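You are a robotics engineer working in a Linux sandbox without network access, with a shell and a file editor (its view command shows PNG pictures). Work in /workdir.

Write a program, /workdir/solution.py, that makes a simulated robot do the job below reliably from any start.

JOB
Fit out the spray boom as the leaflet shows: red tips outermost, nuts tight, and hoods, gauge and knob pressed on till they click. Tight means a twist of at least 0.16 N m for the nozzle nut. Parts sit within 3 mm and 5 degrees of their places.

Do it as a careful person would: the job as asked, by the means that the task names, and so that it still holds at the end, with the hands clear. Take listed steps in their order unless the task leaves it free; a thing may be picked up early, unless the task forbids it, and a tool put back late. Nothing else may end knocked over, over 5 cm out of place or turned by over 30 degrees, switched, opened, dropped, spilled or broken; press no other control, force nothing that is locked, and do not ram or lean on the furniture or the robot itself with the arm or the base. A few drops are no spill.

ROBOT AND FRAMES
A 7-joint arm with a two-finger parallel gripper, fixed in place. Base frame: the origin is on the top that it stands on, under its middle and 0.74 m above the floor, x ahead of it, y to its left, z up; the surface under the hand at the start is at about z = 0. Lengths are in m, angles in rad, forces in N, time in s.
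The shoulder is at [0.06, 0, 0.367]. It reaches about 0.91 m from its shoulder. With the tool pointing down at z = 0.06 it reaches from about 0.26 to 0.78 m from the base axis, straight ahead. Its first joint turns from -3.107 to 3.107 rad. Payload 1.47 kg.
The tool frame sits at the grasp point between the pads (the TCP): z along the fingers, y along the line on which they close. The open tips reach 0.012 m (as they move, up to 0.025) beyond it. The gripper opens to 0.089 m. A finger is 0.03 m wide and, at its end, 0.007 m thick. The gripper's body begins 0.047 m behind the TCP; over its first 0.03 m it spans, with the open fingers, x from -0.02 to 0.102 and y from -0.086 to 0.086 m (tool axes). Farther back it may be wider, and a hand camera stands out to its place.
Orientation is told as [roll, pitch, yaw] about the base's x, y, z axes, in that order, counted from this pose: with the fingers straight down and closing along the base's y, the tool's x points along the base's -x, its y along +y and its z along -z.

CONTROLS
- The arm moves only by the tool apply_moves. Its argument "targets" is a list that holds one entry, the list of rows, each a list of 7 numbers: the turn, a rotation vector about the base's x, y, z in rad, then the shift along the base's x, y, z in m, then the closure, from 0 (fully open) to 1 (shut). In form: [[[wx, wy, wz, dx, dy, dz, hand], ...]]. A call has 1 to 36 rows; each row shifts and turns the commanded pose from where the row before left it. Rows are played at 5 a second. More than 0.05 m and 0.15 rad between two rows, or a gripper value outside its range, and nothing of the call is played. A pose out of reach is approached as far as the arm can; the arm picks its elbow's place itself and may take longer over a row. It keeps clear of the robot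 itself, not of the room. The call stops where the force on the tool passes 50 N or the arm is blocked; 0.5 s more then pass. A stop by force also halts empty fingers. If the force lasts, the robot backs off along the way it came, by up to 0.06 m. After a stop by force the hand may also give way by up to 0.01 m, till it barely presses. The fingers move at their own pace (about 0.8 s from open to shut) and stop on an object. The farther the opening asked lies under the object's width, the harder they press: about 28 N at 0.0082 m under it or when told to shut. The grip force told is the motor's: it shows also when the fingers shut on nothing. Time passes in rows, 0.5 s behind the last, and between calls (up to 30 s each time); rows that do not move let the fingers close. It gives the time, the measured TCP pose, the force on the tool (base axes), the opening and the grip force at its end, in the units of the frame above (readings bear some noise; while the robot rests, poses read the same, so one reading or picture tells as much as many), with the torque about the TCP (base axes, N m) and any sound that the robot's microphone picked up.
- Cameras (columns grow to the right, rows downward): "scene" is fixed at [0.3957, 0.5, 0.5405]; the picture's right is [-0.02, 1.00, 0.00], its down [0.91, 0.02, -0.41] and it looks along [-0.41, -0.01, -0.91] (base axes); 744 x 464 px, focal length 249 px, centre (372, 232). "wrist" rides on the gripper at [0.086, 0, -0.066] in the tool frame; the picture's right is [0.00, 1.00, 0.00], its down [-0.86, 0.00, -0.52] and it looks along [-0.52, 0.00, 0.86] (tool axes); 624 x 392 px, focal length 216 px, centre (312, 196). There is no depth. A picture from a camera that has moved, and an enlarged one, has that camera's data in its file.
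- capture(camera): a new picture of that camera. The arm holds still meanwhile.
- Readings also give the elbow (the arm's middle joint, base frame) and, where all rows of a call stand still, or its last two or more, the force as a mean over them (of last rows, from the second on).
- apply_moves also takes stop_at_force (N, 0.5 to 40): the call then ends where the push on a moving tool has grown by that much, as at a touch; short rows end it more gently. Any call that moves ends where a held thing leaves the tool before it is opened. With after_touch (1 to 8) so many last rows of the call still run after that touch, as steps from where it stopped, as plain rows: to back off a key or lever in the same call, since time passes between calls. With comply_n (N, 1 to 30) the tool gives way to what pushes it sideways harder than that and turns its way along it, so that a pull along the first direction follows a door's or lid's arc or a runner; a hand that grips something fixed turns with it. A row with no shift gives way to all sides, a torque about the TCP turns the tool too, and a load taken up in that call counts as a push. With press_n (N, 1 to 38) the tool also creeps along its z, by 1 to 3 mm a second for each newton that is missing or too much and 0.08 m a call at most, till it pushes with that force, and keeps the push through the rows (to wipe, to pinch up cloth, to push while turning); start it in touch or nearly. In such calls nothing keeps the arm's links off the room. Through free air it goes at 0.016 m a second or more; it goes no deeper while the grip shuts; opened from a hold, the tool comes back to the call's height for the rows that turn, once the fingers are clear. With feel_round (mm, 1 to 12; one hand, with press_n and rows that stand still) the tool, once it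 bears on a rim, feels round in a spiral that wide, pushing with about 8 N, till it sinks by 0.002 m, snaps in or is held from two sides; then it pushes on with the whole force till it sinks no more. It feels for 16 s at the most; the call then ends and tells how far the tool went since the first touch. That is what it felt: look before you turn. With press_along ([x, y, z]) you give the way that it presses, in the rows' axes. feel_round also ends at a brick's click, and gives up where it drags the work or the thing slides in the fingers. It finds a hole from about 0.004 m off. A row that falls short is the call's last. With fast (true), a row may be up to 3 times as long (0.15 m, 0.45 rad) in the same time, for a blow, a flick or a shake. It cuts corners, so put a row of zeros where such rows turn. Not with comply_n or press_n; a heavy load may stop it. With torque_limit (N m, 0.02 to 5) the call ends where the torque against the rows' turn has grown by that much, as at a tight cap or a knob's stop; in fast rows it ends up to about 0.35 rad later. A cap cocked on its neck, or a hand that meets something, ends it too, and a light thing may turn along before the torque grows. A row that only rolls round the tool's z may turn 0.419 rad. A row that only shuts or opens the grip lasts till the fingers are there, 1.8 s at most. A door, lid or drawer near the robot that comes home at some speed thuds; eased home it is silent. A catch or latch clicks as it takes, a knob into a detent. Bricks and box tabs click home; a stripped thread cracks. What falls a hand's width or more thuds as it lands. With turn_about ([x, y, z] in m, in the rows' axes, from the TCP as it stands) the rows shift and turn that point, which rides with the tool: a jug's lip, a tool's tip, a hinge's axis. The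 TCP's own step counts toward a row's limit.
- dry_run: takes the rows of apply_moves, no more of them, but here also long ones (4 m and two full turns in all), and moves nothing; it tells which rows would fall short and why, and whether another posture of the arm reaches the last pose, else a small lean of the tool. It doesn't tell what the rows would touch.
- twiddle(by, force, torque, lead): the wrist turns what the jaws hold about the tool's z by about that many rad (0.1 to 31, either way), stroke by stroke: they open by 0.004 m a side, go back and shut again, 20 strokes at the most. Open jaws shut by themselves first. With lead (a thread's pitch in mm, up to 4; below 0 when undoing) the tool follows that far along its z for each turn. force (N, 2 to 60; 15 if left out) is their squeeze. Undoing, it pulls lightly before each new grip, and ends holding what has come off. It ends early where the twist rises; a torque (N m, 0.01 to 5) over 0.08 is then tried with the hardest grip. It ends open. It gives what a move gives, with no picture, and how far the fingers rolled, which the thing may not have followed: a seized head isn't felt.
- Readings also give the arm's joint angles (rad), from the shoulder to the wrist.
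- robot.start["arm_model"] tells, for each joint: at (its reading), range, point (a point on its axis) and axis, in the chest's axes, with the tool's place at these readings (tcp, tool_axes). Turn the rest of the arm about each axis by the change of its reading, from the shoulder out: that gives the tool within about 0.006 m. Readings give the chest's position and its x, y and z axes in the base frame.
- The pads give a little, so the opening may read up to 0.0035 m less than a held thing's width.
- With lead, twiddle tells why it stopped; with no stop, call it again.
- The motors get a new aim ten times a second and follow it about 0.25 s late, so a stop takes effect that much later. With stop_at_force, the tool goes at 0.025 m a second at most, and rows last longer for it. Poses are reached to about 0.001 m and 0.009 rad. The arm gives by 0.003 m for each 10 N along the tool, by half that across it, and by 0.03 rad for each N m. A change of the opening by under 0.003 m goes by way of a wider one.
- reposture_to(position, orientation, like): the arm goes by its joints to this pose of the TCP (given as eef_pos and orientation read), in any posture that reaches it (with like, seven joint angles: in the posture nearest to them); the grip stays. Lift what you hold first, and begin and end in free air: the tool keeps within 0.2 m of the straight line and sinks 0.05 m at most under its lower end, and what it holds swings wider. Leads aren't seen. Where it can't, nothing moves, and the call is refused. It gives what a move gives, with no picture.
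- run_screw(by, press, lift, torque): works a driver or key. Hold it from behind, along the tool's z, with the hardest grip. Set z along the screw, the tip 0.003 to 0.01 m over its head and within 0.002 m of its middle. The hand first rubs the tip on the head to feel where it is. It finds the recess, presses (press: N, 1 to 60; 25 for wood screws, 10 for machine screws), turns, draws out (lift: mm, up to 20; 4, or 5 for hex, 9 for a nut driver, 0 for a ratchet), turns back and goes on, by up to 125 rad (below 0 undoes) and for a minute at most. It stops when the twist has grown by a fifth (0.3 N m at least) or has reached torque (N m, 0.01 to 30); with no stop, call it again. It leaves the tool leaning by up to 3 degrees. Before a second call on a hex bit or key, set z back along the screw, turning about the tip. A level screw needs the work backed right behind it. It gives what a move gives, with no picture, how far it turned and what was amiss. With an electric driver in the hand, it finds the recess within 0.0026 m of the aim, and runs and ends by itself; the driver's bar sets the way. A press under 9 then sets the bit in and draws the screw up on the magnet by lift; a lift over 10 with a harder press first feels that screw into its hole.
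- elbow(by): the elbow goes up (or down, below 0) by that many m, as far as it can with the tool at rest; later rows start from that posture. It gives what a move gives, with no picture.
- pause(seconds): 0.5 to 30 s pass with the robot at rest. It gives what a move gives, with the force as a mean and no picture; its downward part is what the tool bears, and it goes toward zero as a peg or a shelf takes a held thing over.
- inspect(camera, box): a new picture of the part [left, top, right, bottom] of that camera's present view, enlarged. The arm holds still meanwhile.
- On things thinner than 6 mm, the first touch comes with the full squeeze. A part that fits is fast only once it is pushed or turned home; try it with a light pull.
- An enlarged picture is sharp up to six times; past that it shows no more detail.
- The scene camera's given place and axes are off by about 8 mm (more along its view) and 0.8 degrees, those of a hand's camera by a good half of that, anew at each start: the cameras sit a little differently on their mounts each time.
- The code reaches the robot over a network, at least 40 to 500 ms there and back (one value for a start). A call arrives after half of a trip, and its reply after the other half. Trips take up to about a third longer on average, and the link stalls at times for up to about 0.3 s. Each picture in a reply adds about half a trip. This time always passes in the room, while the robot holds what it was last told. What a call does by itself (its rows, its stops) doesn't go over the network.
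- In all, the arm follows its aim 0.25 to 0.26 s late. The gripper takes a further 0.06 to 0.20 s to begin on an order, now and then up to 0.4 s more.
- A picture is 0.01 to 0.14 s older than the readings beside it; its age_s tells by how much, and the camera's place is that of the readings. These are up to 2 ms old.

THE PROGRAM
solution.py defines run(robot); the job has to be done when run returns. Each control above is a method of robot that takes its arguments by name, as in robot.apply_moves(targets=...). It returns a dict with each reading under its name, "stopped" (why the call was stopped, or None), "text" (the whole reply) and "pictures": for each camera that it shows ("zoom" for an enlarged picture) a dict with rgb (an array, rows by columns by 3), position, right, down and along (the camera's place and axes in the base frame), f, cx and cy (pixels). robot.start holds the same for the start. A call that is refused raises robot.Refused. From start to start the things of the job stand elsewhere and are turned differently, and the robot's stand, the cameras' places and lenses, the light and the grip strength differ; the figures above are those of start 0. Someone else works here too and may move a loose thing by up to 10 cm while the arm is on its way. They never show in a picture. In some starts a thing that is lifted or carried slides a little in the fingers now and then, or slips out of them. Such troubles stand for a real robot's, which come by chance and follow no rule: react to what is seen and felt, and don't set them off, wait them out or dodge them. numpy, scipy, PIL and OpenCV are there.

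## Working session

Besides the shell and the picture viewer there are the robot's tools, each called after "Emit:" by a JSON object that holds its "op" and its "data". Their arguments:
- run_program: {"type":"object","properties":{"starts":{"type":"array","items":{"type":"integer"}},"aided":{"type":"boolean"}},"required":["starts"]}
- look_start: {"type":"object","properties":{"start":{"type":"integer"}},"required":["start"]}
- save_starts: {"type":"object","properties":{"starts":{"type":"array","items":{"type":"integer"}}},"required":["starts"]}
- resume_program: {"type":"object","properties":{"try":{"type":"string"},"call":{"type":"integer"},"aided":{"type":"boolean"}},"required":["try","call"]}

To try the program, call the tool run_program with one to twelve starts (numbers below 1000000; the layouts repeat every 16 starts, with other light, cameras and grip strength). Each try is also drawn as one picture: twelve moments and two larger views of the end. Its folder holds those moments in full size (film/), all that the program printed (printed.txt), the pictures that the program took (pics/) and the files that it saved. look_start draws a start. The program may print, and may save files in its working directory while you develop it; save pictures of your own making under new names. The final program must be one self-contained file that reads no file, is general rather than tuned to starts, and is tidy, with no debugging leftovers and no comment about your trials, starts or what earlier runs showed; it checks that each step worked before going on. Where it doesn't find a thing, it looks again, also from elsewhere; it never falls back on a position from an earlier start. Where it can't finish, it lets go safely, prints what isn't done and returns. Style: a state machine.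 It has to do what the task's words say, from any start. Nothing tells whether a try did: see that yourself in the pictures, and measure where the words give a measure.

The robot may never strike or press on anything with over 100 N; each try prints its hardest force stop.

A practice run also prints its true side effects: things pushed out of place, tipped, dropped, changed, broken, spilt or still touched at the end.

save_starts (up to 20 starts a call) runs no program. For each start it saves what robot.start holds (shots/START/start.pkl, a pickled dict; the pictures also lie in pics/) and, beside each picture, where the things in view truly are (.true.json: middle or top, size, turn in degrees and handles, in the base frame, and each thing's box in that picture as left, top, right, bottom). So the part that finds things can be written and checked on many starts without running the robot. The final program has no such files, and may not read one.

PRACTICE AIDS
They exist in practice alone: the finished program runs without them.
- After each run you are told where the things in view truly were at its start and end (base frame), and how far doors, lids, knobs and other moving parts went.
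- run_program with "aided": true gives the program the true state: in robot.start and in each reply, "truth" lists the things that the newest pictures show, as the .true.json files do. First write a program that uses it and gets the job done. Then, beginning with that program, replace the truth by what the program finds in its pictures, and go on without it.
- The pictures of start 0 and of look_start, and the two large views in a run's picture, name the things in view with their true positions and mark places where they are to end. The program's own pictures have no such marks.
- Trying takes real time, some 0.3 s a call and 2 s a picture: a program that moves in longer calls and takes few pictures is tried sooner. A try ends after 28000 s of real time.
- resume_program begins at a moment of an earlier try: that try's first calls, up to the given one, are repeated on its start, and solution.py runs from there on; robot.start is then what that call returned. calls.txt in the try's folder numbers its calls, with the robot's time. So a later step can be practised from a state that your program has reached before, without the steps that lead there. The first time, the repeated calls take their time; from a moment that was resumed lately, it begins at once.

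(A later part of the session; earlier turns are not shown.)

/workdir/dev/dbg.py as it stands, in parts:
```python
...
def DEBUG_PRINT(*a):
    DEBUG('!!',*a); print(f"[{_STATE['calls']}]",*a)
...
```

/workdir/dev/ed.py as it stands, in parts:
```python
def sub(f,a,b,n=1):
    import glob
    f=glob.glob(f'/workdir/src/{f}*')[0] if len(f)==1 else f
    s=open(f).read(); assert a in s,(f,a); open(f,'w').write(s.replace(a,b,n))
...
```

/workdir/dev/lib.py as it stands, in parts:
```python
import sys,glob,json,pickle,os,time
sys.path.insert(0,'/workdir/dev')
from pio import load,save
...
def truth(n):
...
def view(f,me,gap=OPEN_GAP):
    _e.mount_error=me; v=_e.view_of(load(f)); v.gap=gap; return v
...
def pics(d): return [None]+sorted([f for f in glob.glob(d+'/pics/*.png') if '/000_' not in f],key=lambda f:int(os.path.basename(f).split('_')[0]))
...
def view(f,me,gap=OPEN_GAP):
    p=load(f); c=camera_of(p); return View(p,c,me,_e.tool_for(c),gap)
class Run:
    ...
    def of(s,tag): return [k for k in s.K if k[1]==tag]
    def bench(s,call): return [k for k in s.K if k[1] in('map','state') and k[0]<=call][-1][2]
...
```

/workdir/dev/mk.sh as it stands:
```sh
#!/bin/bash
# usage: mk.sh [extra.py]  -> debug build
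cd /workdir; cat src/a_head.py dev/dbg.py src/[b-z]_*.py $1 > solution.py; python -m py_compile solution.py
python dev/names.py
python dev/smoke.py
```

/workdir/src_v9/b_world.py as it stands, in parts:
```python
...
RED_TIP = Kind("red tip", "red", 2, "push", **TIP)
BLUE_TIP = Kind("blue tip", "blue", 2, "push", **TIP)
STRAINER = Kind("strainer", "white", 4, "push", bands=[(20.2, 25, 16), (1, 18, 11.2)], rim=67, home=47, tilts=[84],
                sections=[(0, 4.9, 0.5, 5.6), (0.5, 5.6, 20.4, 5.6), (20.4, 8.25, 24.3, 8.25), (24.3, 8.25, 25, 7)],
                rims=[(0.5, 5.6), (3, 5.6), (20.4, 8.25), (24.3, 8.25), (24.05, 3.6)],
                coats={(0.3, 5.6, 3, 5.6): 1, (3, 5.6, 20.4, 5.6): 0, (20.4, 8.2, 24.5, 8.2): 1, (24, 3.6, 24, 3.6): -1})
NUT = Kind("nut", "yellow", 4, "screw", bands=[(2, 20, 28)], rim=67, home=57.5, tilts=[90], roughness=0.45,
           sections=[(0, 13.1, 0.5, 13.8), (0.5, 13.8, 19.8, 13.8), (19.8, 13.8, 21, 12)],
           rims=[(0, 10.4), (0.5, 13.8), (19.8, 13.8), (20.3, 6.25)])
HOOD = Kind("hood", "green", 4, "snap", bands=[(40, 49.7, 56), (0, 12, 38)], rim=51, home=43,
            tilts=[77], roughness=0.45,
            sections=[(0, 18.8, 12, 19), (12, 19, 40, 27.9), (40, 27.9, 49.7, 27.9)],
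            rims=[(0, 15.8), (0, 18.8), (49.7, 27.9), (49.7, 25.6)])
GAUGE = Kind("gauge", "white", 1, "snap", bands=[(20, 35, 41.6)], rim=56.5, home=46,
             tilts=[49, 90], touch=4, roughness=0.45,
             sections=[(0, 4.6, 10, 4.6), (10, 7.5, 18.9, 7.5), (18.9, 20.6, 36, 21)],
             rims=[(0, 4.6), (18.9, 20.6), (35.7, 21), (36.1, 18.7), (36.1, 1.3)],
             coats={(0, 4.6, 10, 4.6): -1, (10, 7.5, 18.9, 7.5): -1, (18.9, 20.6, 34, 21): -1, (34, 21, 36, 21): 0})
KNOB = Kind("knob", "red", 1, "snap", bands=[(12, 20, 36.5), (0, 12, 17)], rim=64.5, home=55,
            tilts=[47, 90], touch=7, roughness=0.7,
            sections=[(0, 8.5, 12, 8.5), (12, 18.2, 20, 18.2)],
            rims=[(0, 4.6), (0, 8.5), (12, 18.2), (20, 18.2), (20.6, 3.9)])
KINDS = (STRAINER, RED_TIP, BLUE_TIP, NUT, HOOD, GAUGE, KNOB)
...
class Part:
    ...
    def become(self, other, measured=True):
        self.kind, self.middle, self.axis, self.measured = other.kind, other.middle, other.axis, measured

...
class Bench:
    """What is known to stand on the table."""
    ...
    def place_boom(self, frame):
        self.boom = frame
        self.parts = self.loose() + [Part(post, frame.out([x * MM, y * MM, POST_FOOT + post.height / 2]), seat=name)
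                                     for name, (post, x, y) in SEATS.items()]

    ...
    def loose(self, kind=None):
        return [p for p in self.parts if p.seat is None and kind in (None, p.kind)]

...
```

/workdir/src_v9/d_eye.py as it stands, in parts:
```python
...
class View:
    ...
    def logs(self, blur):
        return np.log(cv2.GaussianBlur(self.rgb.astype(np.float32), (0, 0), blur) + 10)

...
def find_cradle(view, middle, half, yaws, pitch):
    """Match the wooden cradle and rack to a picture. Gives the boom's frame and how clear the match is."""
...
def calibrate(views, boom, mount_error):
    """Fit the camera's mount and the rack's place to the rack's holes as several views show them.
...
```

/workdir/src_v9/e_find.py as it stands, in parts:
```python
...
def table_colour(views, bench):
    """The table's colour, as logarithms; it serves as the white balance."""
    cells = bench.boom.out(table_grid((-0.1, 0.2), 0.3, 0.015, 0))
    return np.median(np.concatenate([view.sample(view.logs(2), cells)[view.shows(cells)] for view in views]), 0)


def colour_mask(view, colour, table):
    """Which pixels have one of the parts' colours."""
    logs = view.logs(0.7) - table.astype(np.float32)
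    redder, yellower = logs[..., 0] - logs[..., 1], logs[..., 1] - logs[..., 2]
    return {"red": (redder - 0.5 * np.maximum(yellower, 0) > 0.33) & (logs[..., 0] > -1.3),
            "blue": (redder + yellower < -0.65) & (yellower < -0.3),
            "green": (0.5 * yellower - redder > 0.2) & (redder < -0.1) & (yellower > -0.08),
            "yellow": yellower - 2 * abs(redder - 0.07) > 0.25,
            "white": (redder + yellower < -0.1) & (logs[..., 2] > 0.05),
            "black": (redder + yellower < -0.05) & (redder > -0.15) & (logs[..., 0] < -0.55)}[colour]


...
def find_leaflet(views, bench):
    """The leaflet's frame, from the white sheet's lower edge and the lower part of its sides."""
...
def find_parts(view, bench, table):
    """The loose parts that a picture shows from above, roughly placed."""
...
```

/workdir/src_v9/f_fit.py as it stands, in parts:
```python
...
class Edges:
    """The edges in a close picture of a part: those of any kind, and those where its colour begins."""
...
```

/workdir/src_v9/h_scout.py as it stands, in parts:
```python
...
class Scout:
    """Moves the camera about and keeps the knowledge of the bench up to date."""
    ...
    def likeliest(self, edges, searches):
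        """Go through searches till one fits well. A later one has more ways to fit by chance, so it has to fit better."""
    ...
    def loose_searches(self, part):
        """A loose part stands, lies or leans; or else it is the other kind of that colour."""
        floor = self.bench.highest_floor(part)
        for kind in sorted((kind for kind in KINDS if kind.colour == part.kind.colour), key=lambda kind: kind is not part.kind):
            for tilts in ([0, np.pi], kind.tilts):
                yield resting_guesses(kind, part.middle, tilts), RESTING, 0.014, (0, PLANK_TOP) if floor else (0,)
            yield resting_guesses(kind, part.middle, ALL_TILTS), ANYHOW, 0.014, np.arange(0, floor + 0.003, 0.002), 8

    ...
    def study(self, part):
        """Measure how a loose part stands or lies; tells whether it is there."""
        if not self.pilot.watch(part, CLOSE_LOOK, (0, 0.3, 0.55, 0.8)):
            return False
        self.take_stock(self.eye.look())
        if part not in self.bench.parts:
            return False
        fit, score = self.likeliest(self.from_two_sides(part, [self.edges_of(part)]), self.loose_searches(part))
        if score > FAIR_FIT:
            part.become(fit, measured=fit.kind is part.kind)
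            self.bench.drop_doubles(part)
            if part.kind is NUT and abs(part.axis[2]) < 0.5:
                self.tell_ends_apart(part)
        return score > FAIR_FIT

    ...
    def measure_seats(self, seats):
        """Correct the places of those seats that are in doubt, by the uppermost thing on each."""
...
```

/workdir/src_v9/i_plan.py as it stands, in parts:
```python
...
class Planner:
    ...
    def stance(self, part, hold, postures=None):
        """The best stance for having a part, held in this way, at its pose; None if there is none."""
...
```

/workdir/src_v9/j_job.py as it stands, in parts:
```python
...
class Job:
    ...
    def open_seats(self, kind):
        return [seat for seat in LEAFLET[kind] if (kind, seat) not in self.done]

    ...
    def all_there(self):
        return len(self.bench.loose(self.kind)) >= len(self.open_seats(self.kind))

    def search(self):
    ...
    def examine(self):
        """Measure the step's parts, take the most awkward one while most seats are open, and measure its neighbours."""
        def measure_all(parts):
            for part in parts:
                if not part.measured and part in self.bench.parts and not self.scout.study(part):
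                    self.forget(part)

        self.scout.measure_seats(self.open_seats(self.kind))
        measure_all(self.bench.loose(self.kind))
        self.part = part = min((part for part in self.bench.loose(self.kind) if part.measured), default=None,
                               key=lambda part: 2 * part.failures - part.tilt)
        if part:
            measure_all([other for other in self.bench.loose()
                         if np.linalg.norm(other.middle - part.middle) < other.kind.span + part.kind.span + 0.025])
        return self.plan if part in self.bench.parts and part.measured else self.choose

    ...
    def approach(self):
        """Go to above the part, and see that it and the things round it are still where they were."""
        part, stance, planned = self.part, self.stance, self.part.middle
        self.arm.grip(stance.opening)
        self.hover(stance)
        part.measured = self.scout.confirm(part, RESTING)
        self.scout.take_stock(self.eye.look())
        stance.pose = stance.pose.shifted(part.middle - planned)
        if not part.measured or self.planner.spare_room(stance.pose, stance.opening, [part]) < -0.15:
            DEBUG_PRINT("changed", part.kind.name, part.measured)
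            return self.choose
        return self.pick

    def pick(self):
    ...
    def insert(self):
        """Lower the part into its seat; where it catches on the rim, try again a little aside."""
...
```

```bash
cd /workdir; export OMP_NUM_THREADS=1 OPENBLAS_NUM_THREADS=1; grep -n failures src/*.py | cut -c1-170; cat dev/ed.py; cat src/i_plan.py
```

```text
src/b_world.py:114:    failures: int = 0
src/j_job.py:145:                               key=lambda part: 2 * part.failures - part.tilt)
src/j_job.py:175:            self.part.failures, self.part.measured = self.part.failures + 1, False
src/j_job.py:360:                self.part.failures, self.part.measured = self.part.failures + 1, False
def sub(f,a,b,n=1):
    import glob
    f=glob.glob(f'/workdir/src/{f}*')[0] if len(f)==1 else f
    s=open(f).read(); assert a in s,(f,a); open(f,'w').write(s.replace(a,b,n))
def cut(f,a,b,new):
    import glob
    f=glob.glob(f'/workdir/src/{f}*')[0] if len(f)==1 else f
    s=open(f).read(); i=s.index(a); j=s.index(b,i+1) if b else len(s); open(f,'w').write(s[:i]+new+s[j:])


# ---------------------------------------------------------------- planning grips

HOVER = 0.05
SLANTS = np.radians(np.arange(-174, 181, 6))
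ASKEW = np.radians(12)      # a part that is only pushed in finds its seat at this tilt
LEAN_COST = 1.2


@dataclass
class Hold:
    """A way to have a part between the fingers."""
    part: Part          # in the tool frame
    width: float
    cost: float = 0.0
    askew: float = 0.0  # the tilt at which the part is to go into its seat
    slack: float = 0.0  # by how much the part may be narrower, as it turns between the closing fingers

    def squared(self):
        """The hold to go by at the goal."""
        kind, axis = self.part.kind, turn([0, 1, 0], self.askew) @ self.part.axis
        middle = self.part.at(0) + (kind.height / 2 - kind.radius * abs(self.askew)) * axis
        return Hold(Part(kind, middle, axis), self.width)


@dataclass
class Stance:
    """Where the hand takes or leaves a part, and how far it is open there."""
    pose: Pose
    opening: float
    way: list           # the shifts by which the hand leaves
    joints: np.ndarray  # at the end of that way
    cost: float


@dataclass
class Plan:
    part: Part
    goal: Part
    hold: Hold
    pick: Stance


def slanted(slant):
    """A held part's axis in the tool frame."""
    return np.array([np.sin(slant), 0, -np.cos(slant)])


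@cache
def holds(kind, band, slant):
    """The sound holds on one of a kind's bands with its axis at this slant to the fingers, the best first."""
    if band is None:
        return rough_holds(kind, slant)
    low, high, width = kind.bands[band]
    axis, end = slanted(slant), finger_reach(width)
    contact = np.linspace(low, high, 19)[:, None] * axis
    rings = np.vstack([np.linspace(*section.reshape(2, 2), 8) for section in kind.sections])
    flanges = ring_points(np.zeros(3), axis, rings, 90).reshape(-1, 3)
    flanges = flanges[flanges[:, 1] > width / 2 + 0.4 * MM]

    def inset(points):
        return np.minimum(PAD_HALF_WIDTH - abs(points[:, 0]), end - points[:, 2])

    found = []
    for aside in (0, 6, -6, 11, -11, 14, -14):
        sound = []
        for depth in np.arange(-4, 14, 0.5):
            foot = np.array([aside * MM, 0, end - depth * MM]) - contact.mean(0)
            gripped = np.clip(inset(foot + contact) / (0.1 * width), 0, 1).mean() * (high - low)
            if gripped > MM + 0.08 * width and (inset(foot + flanges) < -1.2 * MM).all():
                cost = 2 * max(0, 1 - gripped / min(high - low, 0.012)) + 0.04 * abs(aside) + 0.01 * depth
                sound.append(Hold(Part(kind, foot + kind.height / 2 * axis, axis), width, cost))
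        if sound:
            best = np.argmin([hold.cost for hold in sound])
            found += [sound[n] for n in sorted({0, best // 2, best})]
    return sorted(found, key=lambda hold: hold.cost)


def rough_holds(kind, slant):
    """Holds round a part's middle, whichever way it lies. They only serve to get it out of a tight spot."""
    width = max(kind.height, 2 * kind.radius) + 0.2 * kind.span
    return [Hold(Part(kind, np.array([aside * MM, 0, finger_reach(width) - depth * kind.radius]), slanted(slant)),
                 width, 1 + 0.08 * abs(aside) - depth, slack=0.45 * width)
            for aside in (0, 6, -6, 11, -11) for depth in (0.6, 0.35)]


@cache
def hand_skins(gap):
    """Points on the hand, from the finger ends back, each lot with the room that it needs and the room that is ample."""
    fingers = finger_boxes(gap)
    return [(np.vstack([box_skin(box, pitch * MM) for box in solid]), least * MM, ample * MM)
            for solid, pitch, least, ample in ((fingers[:2], 4, 1.4, 6), (fingers[2:], 8, 1, 10), (HAND_BODY, 12, 2.5, 16))]


def tools_round(part, held):
    """All the tool's axes, at small steps, that bring a held part's axis onto a given part's."""
    spins = Rot.from_rotvec(np.outer(np.radians(np.arange(0, 360, 4.5)), UP)).as_matrix()
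    return np.stack([*across(part.axis), part.axis], 1) @ spins @ np.stack([*across(held.axis), held.axis])


class Planner:
    """Chooses how to hold a part, so that it can be both taken where it is and left where it is to go."""

    def __init__(self, pilot):
        self.pilot, self.bench, self.kinematics = pilot, pilot.bench, pilot.kinematics
        self.failed = []    # tool poses at which something went wrong

    def way_out(self, axes, part):
        """The shifts that leave a part: as steeply up as open fingers can, and from the table then back along the hand."""
        steep = unit(UP - axes[2, 1] * axes[:, 1])
        if part.seat:
            top = max(thing.top for thing in self.bench.stack(part.seat) if thing is not part)
            return [(top - part.at(0)[2] + 0.022 + 0.7 * part.kind.radius) * steep]
        return [HOVER * steep] if axes[2, 2] < -0.99 else [0.3 * HOVER * steep, -0.7 * HOVER * axes[:, 2]]

    def postures(self, part, held):
        """The tool's axes at which the arm reaches a part, each with the joints there and above and the cost."""
        options = self.kinematics.postures([Pose(part.middle - R @ held.middle, R) for R in tools_round(part, held)
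                                            if R[2, 2] < 0.05 and abs(R[2, 1]) < 0.6])
        if not options:
            return []
        poses, low = zip(*options)
        high, usable = self.kinematics.onward([pose.shifted(sum(self.way_out(pose.R, part))) for pose in poses], low)
        usable &= abs(high - low).max(1) < 1
        costs = np.abs(low) @ AWKWARDNESS + [self.pose_cost(pose) for pose in poses]
        return [(poses[n].R, (low[n], high[n]), costs[n]) for n in np.argsort(costs) if usable[n]]

    def pose_cost(self, pose):
        """What speaks against a pose: a leaning hand, fingers at unequal heights, the camera close to the arm's foot."""
        lean = angle_between(pose.R[:, 2], -UP)
        from_foot = np.hypot(*(pose.out(self.pilot.eye.mount.p) - self.kinematics.points[0])[:2])
        return LEAN_COST * lean + 1 - np.cos(lean) + 2 * abs(pose.R[2, 1]) + 8 * max(0, 0.22 - from_foot)

    def spare_room(self, pose, gap, without):
        """How much room the hand has: 0 where it has the least that it needs, 1 where it has ample."""
        skins = [(pose.out(skin), least, ample) for skin, least, ample in hand_skins(round(gap, 3))]
        spare = min(1, *((skin[:, 2].min() - least) / (0.6 * ample - least) for skin, least, ample in skins))
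        for skin, least, ample in skins:
            if spare > 0:
                spare = min(spare, (self.bench.distance(skin, without, 0.02).min() - least) / (ample - least))
        return spare

    def stance(self, part, hold, postures=None):
        """The best stance for having a part, held in this way, at its pose; None if there is none."""
        best = None
        for R, joints, cost in self.postures(part, hold.part) if postures is None else postures:
            if best and cost > best.cost:
                break
            pose = Pose(part.middle - R @ hold.part.middle, R)
            cost += 1.5 * sum(np.linalg.norm(pose.p - other.p) < 0.04 and np.trace(R.T @ other.R) > 2.8
                              for other in self.failed)
            options = []
            for play, risk in ((0.012, 0), (0.006, 0.5)):
                spare = self.spare_room(pose, hold.width + play, [part])
                if spare > 0:
                    options.append((risk + (1 - spare) + 1.5 * (1 - spare) ** 4, hold.width + play))
                if spare == 1:
                    break
            if not options or min(self.pilot.arm_room(q, [part]) for q in joints) < 0.008:
                continue
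            risk, opening = min(options)
            way = self.way_out(R, part)
            above = pose.shifted(sum(way))
            cost += risk + self.bench.hides(above.out(self.pilot.eye.mount.p), part.skin()[::4] + 2 * MM * UP,
                                            [part, *self.bench.stack(part.seat or "")]).mean()
            if ((best is None or cost < best.cost) and self.spare_room(pose, hold.width, [part]) > 0
                    and all(self.spare_room(pose.shifted(shift), opening, [part]) > 0 for shift in (way[0] / 2, way[0], sum(way)))
                    and self.pilot.can_leave(above, joints[1], opening)):
                best = Stance(pose, opening, way, joints[1], cost)
        return best

    def resting_places(self, part):
        """Poses on open table at which a part can be left: upright, or else lying with its top toward the robot."""
        bench, foot = self.bench, self.kinematics.points[0] * [1, 1, 0]
        spots = bench.boom.out(table_grid((0, 0), 0.6, 0.03, 0).reshape(-1, 3))
        spots = spots[(box_distance(bench.boom.into(spots), TABLE) < -0.07)
                      & (abs(np.linalg.norm(spots - foot, axis=1) - 0.5) < 0.17)]
        for tilt in dict.fromkeys((0, part.kind.tilts[0], np.pi / 2)):
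            options = []
            for swerve in (-1.2, -0.6, 0.6, 1.2) if tilt else (0,):
                ways = unit(foot - spots) @ turn(UP, swerve)
                room = np.min([bench.distance(spots + along * np.sin(tilt) * ways + 0.01 * UP, [part], 0.1)
                               for along in (0, 0.06, 0.12, 0.18)], 0)
                merit = room - 0.03 * np.linalg.norm(spots - part.middle, axis=1)
                options += [(merit[n], spots[n], ways[n]) for n in np.flatnonzero(room > part.kind.span + 0.015)]
            options.sort(key=lambda option: -option[0])
            for _, spot, way in options[:20:5]:
                yield Part(part.kind, spot + part.kind.resting_height(tilt) * UP, np.cos(tilt) * UP + np.sin(tilt) * way)

    def plans(self, part, goals, rough=False):
        """The best plan for each of the goals that a part can be got to."""
        kind = part.kind
        taken = Part(kind, part.middle) if rough else part

        @cache
        def picks(band, slant):
            options = holds(kind, band, slant)
            postures = options and self.postures(taken, options[0].part)
            return [(hold, cache(partial(self.stance, part, hold, postures))) for hold in options if postures]

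        for goal in goals:
            bands = [None] if rough else [0] if goal.seat else range(len(kind.bands))
            askews = [0, ASKEW] if goal.seat and kind.fitting == "push" else [0]
            ways = [(LEAN_COST * (abs(abs(slant) - taken.tilt) + abs(abs(slant) - askew - goal.tilt)), slant, band, askew)
                    for slant, band, askew in product(SLANTS, bands, askews) if abs(slant) >= askew]
            best, least = None, np.inf
            for leaning, slant, band, askew in sorted(ways, key=lambda way: way[0]):
                postures = None
                for hold, pick in picks(band, slant) if leaning + 0.3 < least else ():
                    hold = replace(hold, cost=hold.cost + 6 * askew, askew=np.sign(slant) * askew)
                    if leaning + hold.cost + 0.3 > least or not pick():
                        continue
                    postures = self.postures(goal, hold.squared().part) if postures is None else postures
                    place = self.stance(goal, hold.squared(), postures)
                    if place and (cost := hold.cost + pick().cost + place.cost) < least:
                        best, least = Plan(part, goal, hold, pick()), cost
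            DEBUG("plan", kind.name, least)
            if best:
                yield best

    def possible_without(self, absent, part, goals):
        everything = self.bench.parts
        self.bench.parts = [thing for thing in everything if thing not in absent]
        possible = any(self.plans(part, goals))
        self.bench.parts = everything
        return possible

    def leads_on(self, plan, goals):
        """Whether the part could be taken on from where a plan leaves it to one of the goals."""
        return self.possible_without([plan.part], plan.goal, goals)

    def in_the_way(self, part, goals):
        """The loose part, if any, that has to be moved first: nearer ones are left out till there is a plan."""
        others = sorted(self.bench.loose(), key=lambda other: np.linalg.norm(other.middle - part.middle))[1:5]
        if not others or not self.possible_without(others, part, goals):
            return []
        return [next(other for n, other in enumerate(others, 1) if self.possible_without(others[:n], part, goals))]
```

```bash
cd /workdir; export OMP_NUM_THREADS=1 OPENBLAS_NUM_THREADS=1; cat > /tmp/e.py <<'E'
import sys; sys.path.insert(0,'/workdir/dev')
from ed import *
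sub('e','"white": (redder + yellower < -0.1) & (logs[..., 2] > 0.05),','"white": (abs(redder + yellower + 0.3) < 0.2) & (logs[..., 2] > 0.05),')
sub('b','''    failures: int = 0
''','''    score: float = 0.0      # how well it fits these
    failures: int = 0
''')
sub('h','''            part.become(fit, measured=fit.kind is part.kind)
''','''            part.become(fit, measured=fit.kind is part.kind)
            part.score = score
''')
sub('j','''        return len(self.bench.loose(self.kind)) >= len(self.open_seats(self.kind))
''','''        return sum(part.failures < 3 for part in self.bench.loose(self.kind)) >= len(self.open_seats(self.kind))
''')
sub('j','''        self.scout.measure_seats(self.open_seats(self.kind))
        measure_all(self.bench.loose(self.kind))
        self.part = part = min((part for part in self.bench.loose(self.kind) if part.measured), default=None,
                               key=lambda part: 2 * part.failures - part.tilt)
''','''        seats = self.open_seats(self.kind)
        self.scout.measure_seats(seats)
        measure_all(self.bench.loose(self.kind))
        surest = sorted((part for part in self.bench.loose(self.kind) if part.measured),
                        key=lambda part: part.failures - part.score)[:len(seats)]
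        self.part = part = min(surest, default=None, key=lambda part: 2 * part.failures - part.tilt)
''')
sub('j','''            DEBUG_PRINT("changed", part.kind.name, part.measured)
''','''            DEBUG_PRINT("changed", part.kind.name, part.measured)
            part.failures += 1
            self.planner.failed.append(stance.pose)
''')
E
python /tmp/e.py
cat > dev/t65.py <<'E'
from lib import *
import lib
lib.DEBUG=lambda *a:None
for d,y in (('runs/049_start3037',0.23),('runs/049_start3040',0.28)):
    P=pics(d)[1:]
    n=[i for i,f in enumerate(P) if 'zoom' in f][0]
    V=[view(f,np.zeros(6)) for f in P[:n]]
    frame,c=find_cradle(V[0],(0.33,y),0.07,np.radians(np.arange(-6,7)),0.003)
    me,frame,ag=calibrate(V[:5],frame,np.zeros(6)); me,frame,ag=calibrate(V,frame,me)
    B=Bench(); B.place_boom(frame); T=table_colour(V[:5],B); B.leaflet=find_leaflet(V[5:7],B)
    tr=truth(int(d[-4:])); ph=[]; ok=0
    for f in P:
        if 'zoom' in f: continue
        for p in find_parts(view(f,me),B,T):
            if p.kind is STRAINER:
                if min(np.linalg.norm(t.middle-p.middle) for t in tr if t.kind.colour=='white')>0.025: ph.append((os.path.basename(f)[:3],p.middle[:2].round(3).tolist()))
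                else: ok+=1
    print(d,ok,ph)
E
python dev/t65.py
```

```text
runs/049_start3037 62 []
runs/049_start3040 47 []
```

```bash
cd /workdir; export OMP_NUM_THREADS=1 OPENBLAS_NUM_THREADS=1; sed -e 's/^lib.DEBUG=.*/lib.DEBUG=lambda *a:None; exec(open("src_v9\/e_find.py").read(),lib.__dict__); find_parts=lib.find_parts/' dev/t65.py > dev/t65b.py; python dev/t65b.py
cat > dev/t66.py <<'E'
from lib import *
import lib,collections
lib.DEBUG=lambda *a:None
rows=collections.defaultdict(list)
ds=sorted(glob.glob('runs/03[0136]_*')+glob.glob('runs/050_*'))[int(sys.argv[1])::4]
for d in ds:
    try: R=Run(d)
    except Exception as e: continue
    cnt=collections.Counter()
    for k in R.of('fit'):
        fit,ns,score=k[2:5]
        if fit.kind not in KINDS or score<0.6 or len(ns)<2 or fit.middle[2]>.04: continue
        cnt[fit.kind]+=1
        if cnt[fit.kind]>1: continue
        B=R.bench(k[0]); B2=Bench(); B2.boom,B2.leaflet=B.boom,B.leaflet
        B2.parts=[p for p in B.parts if np.linalg.norm(p.middle-fit.middle)>.02]
        S=Scout(None,None,B2); S.table=R.table
        V=[R.view(n) for n in ns]
        for kind in (STRAINER,RED_TIP,BLUE_TIP,NUT,HOOD,GAUGE,KNOB):
            if kind is fit.kind or (kind in(GAUGE,KNOB) and kind.colour!=fit.kind.colour): continue
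            p=Part(kind,fit.middle.copy())
            f,s=S.likeliest([Edges(v,B2,p) for v in V],S.loose_searches(p))
            rows[fit.kind.name,kind.name].append(s if f.kind is not fit.kind else -s)
for k,r in sorted(rows.items()):
    if max(np.abs(r))>.1: print(k,np.round(r,2))
E
(timeout 560 python dev/t66.py 0 > /tmp/a0 2>&1 &  timeout 560 python dev/t66.py 2 > /tmp/a1 2>&1; wait); cat /tmp/a0 /tmp/a1
```

```text
runs/049_start3037 62 [('034', [0.277, 0.286])]
runs/049_start3040 47 [('136', [0.281, 0.465])]
```

```bash
cd /workdir; export OMP_NUM_THREADS=1 OPENBLAS_NUM_THREADS=1; cp -r src src_v10; dev/mk.sh; nohup nice python dev/t66.py 0 > /tmp/a0 2>&1 &
```

```text
smoke ok
```

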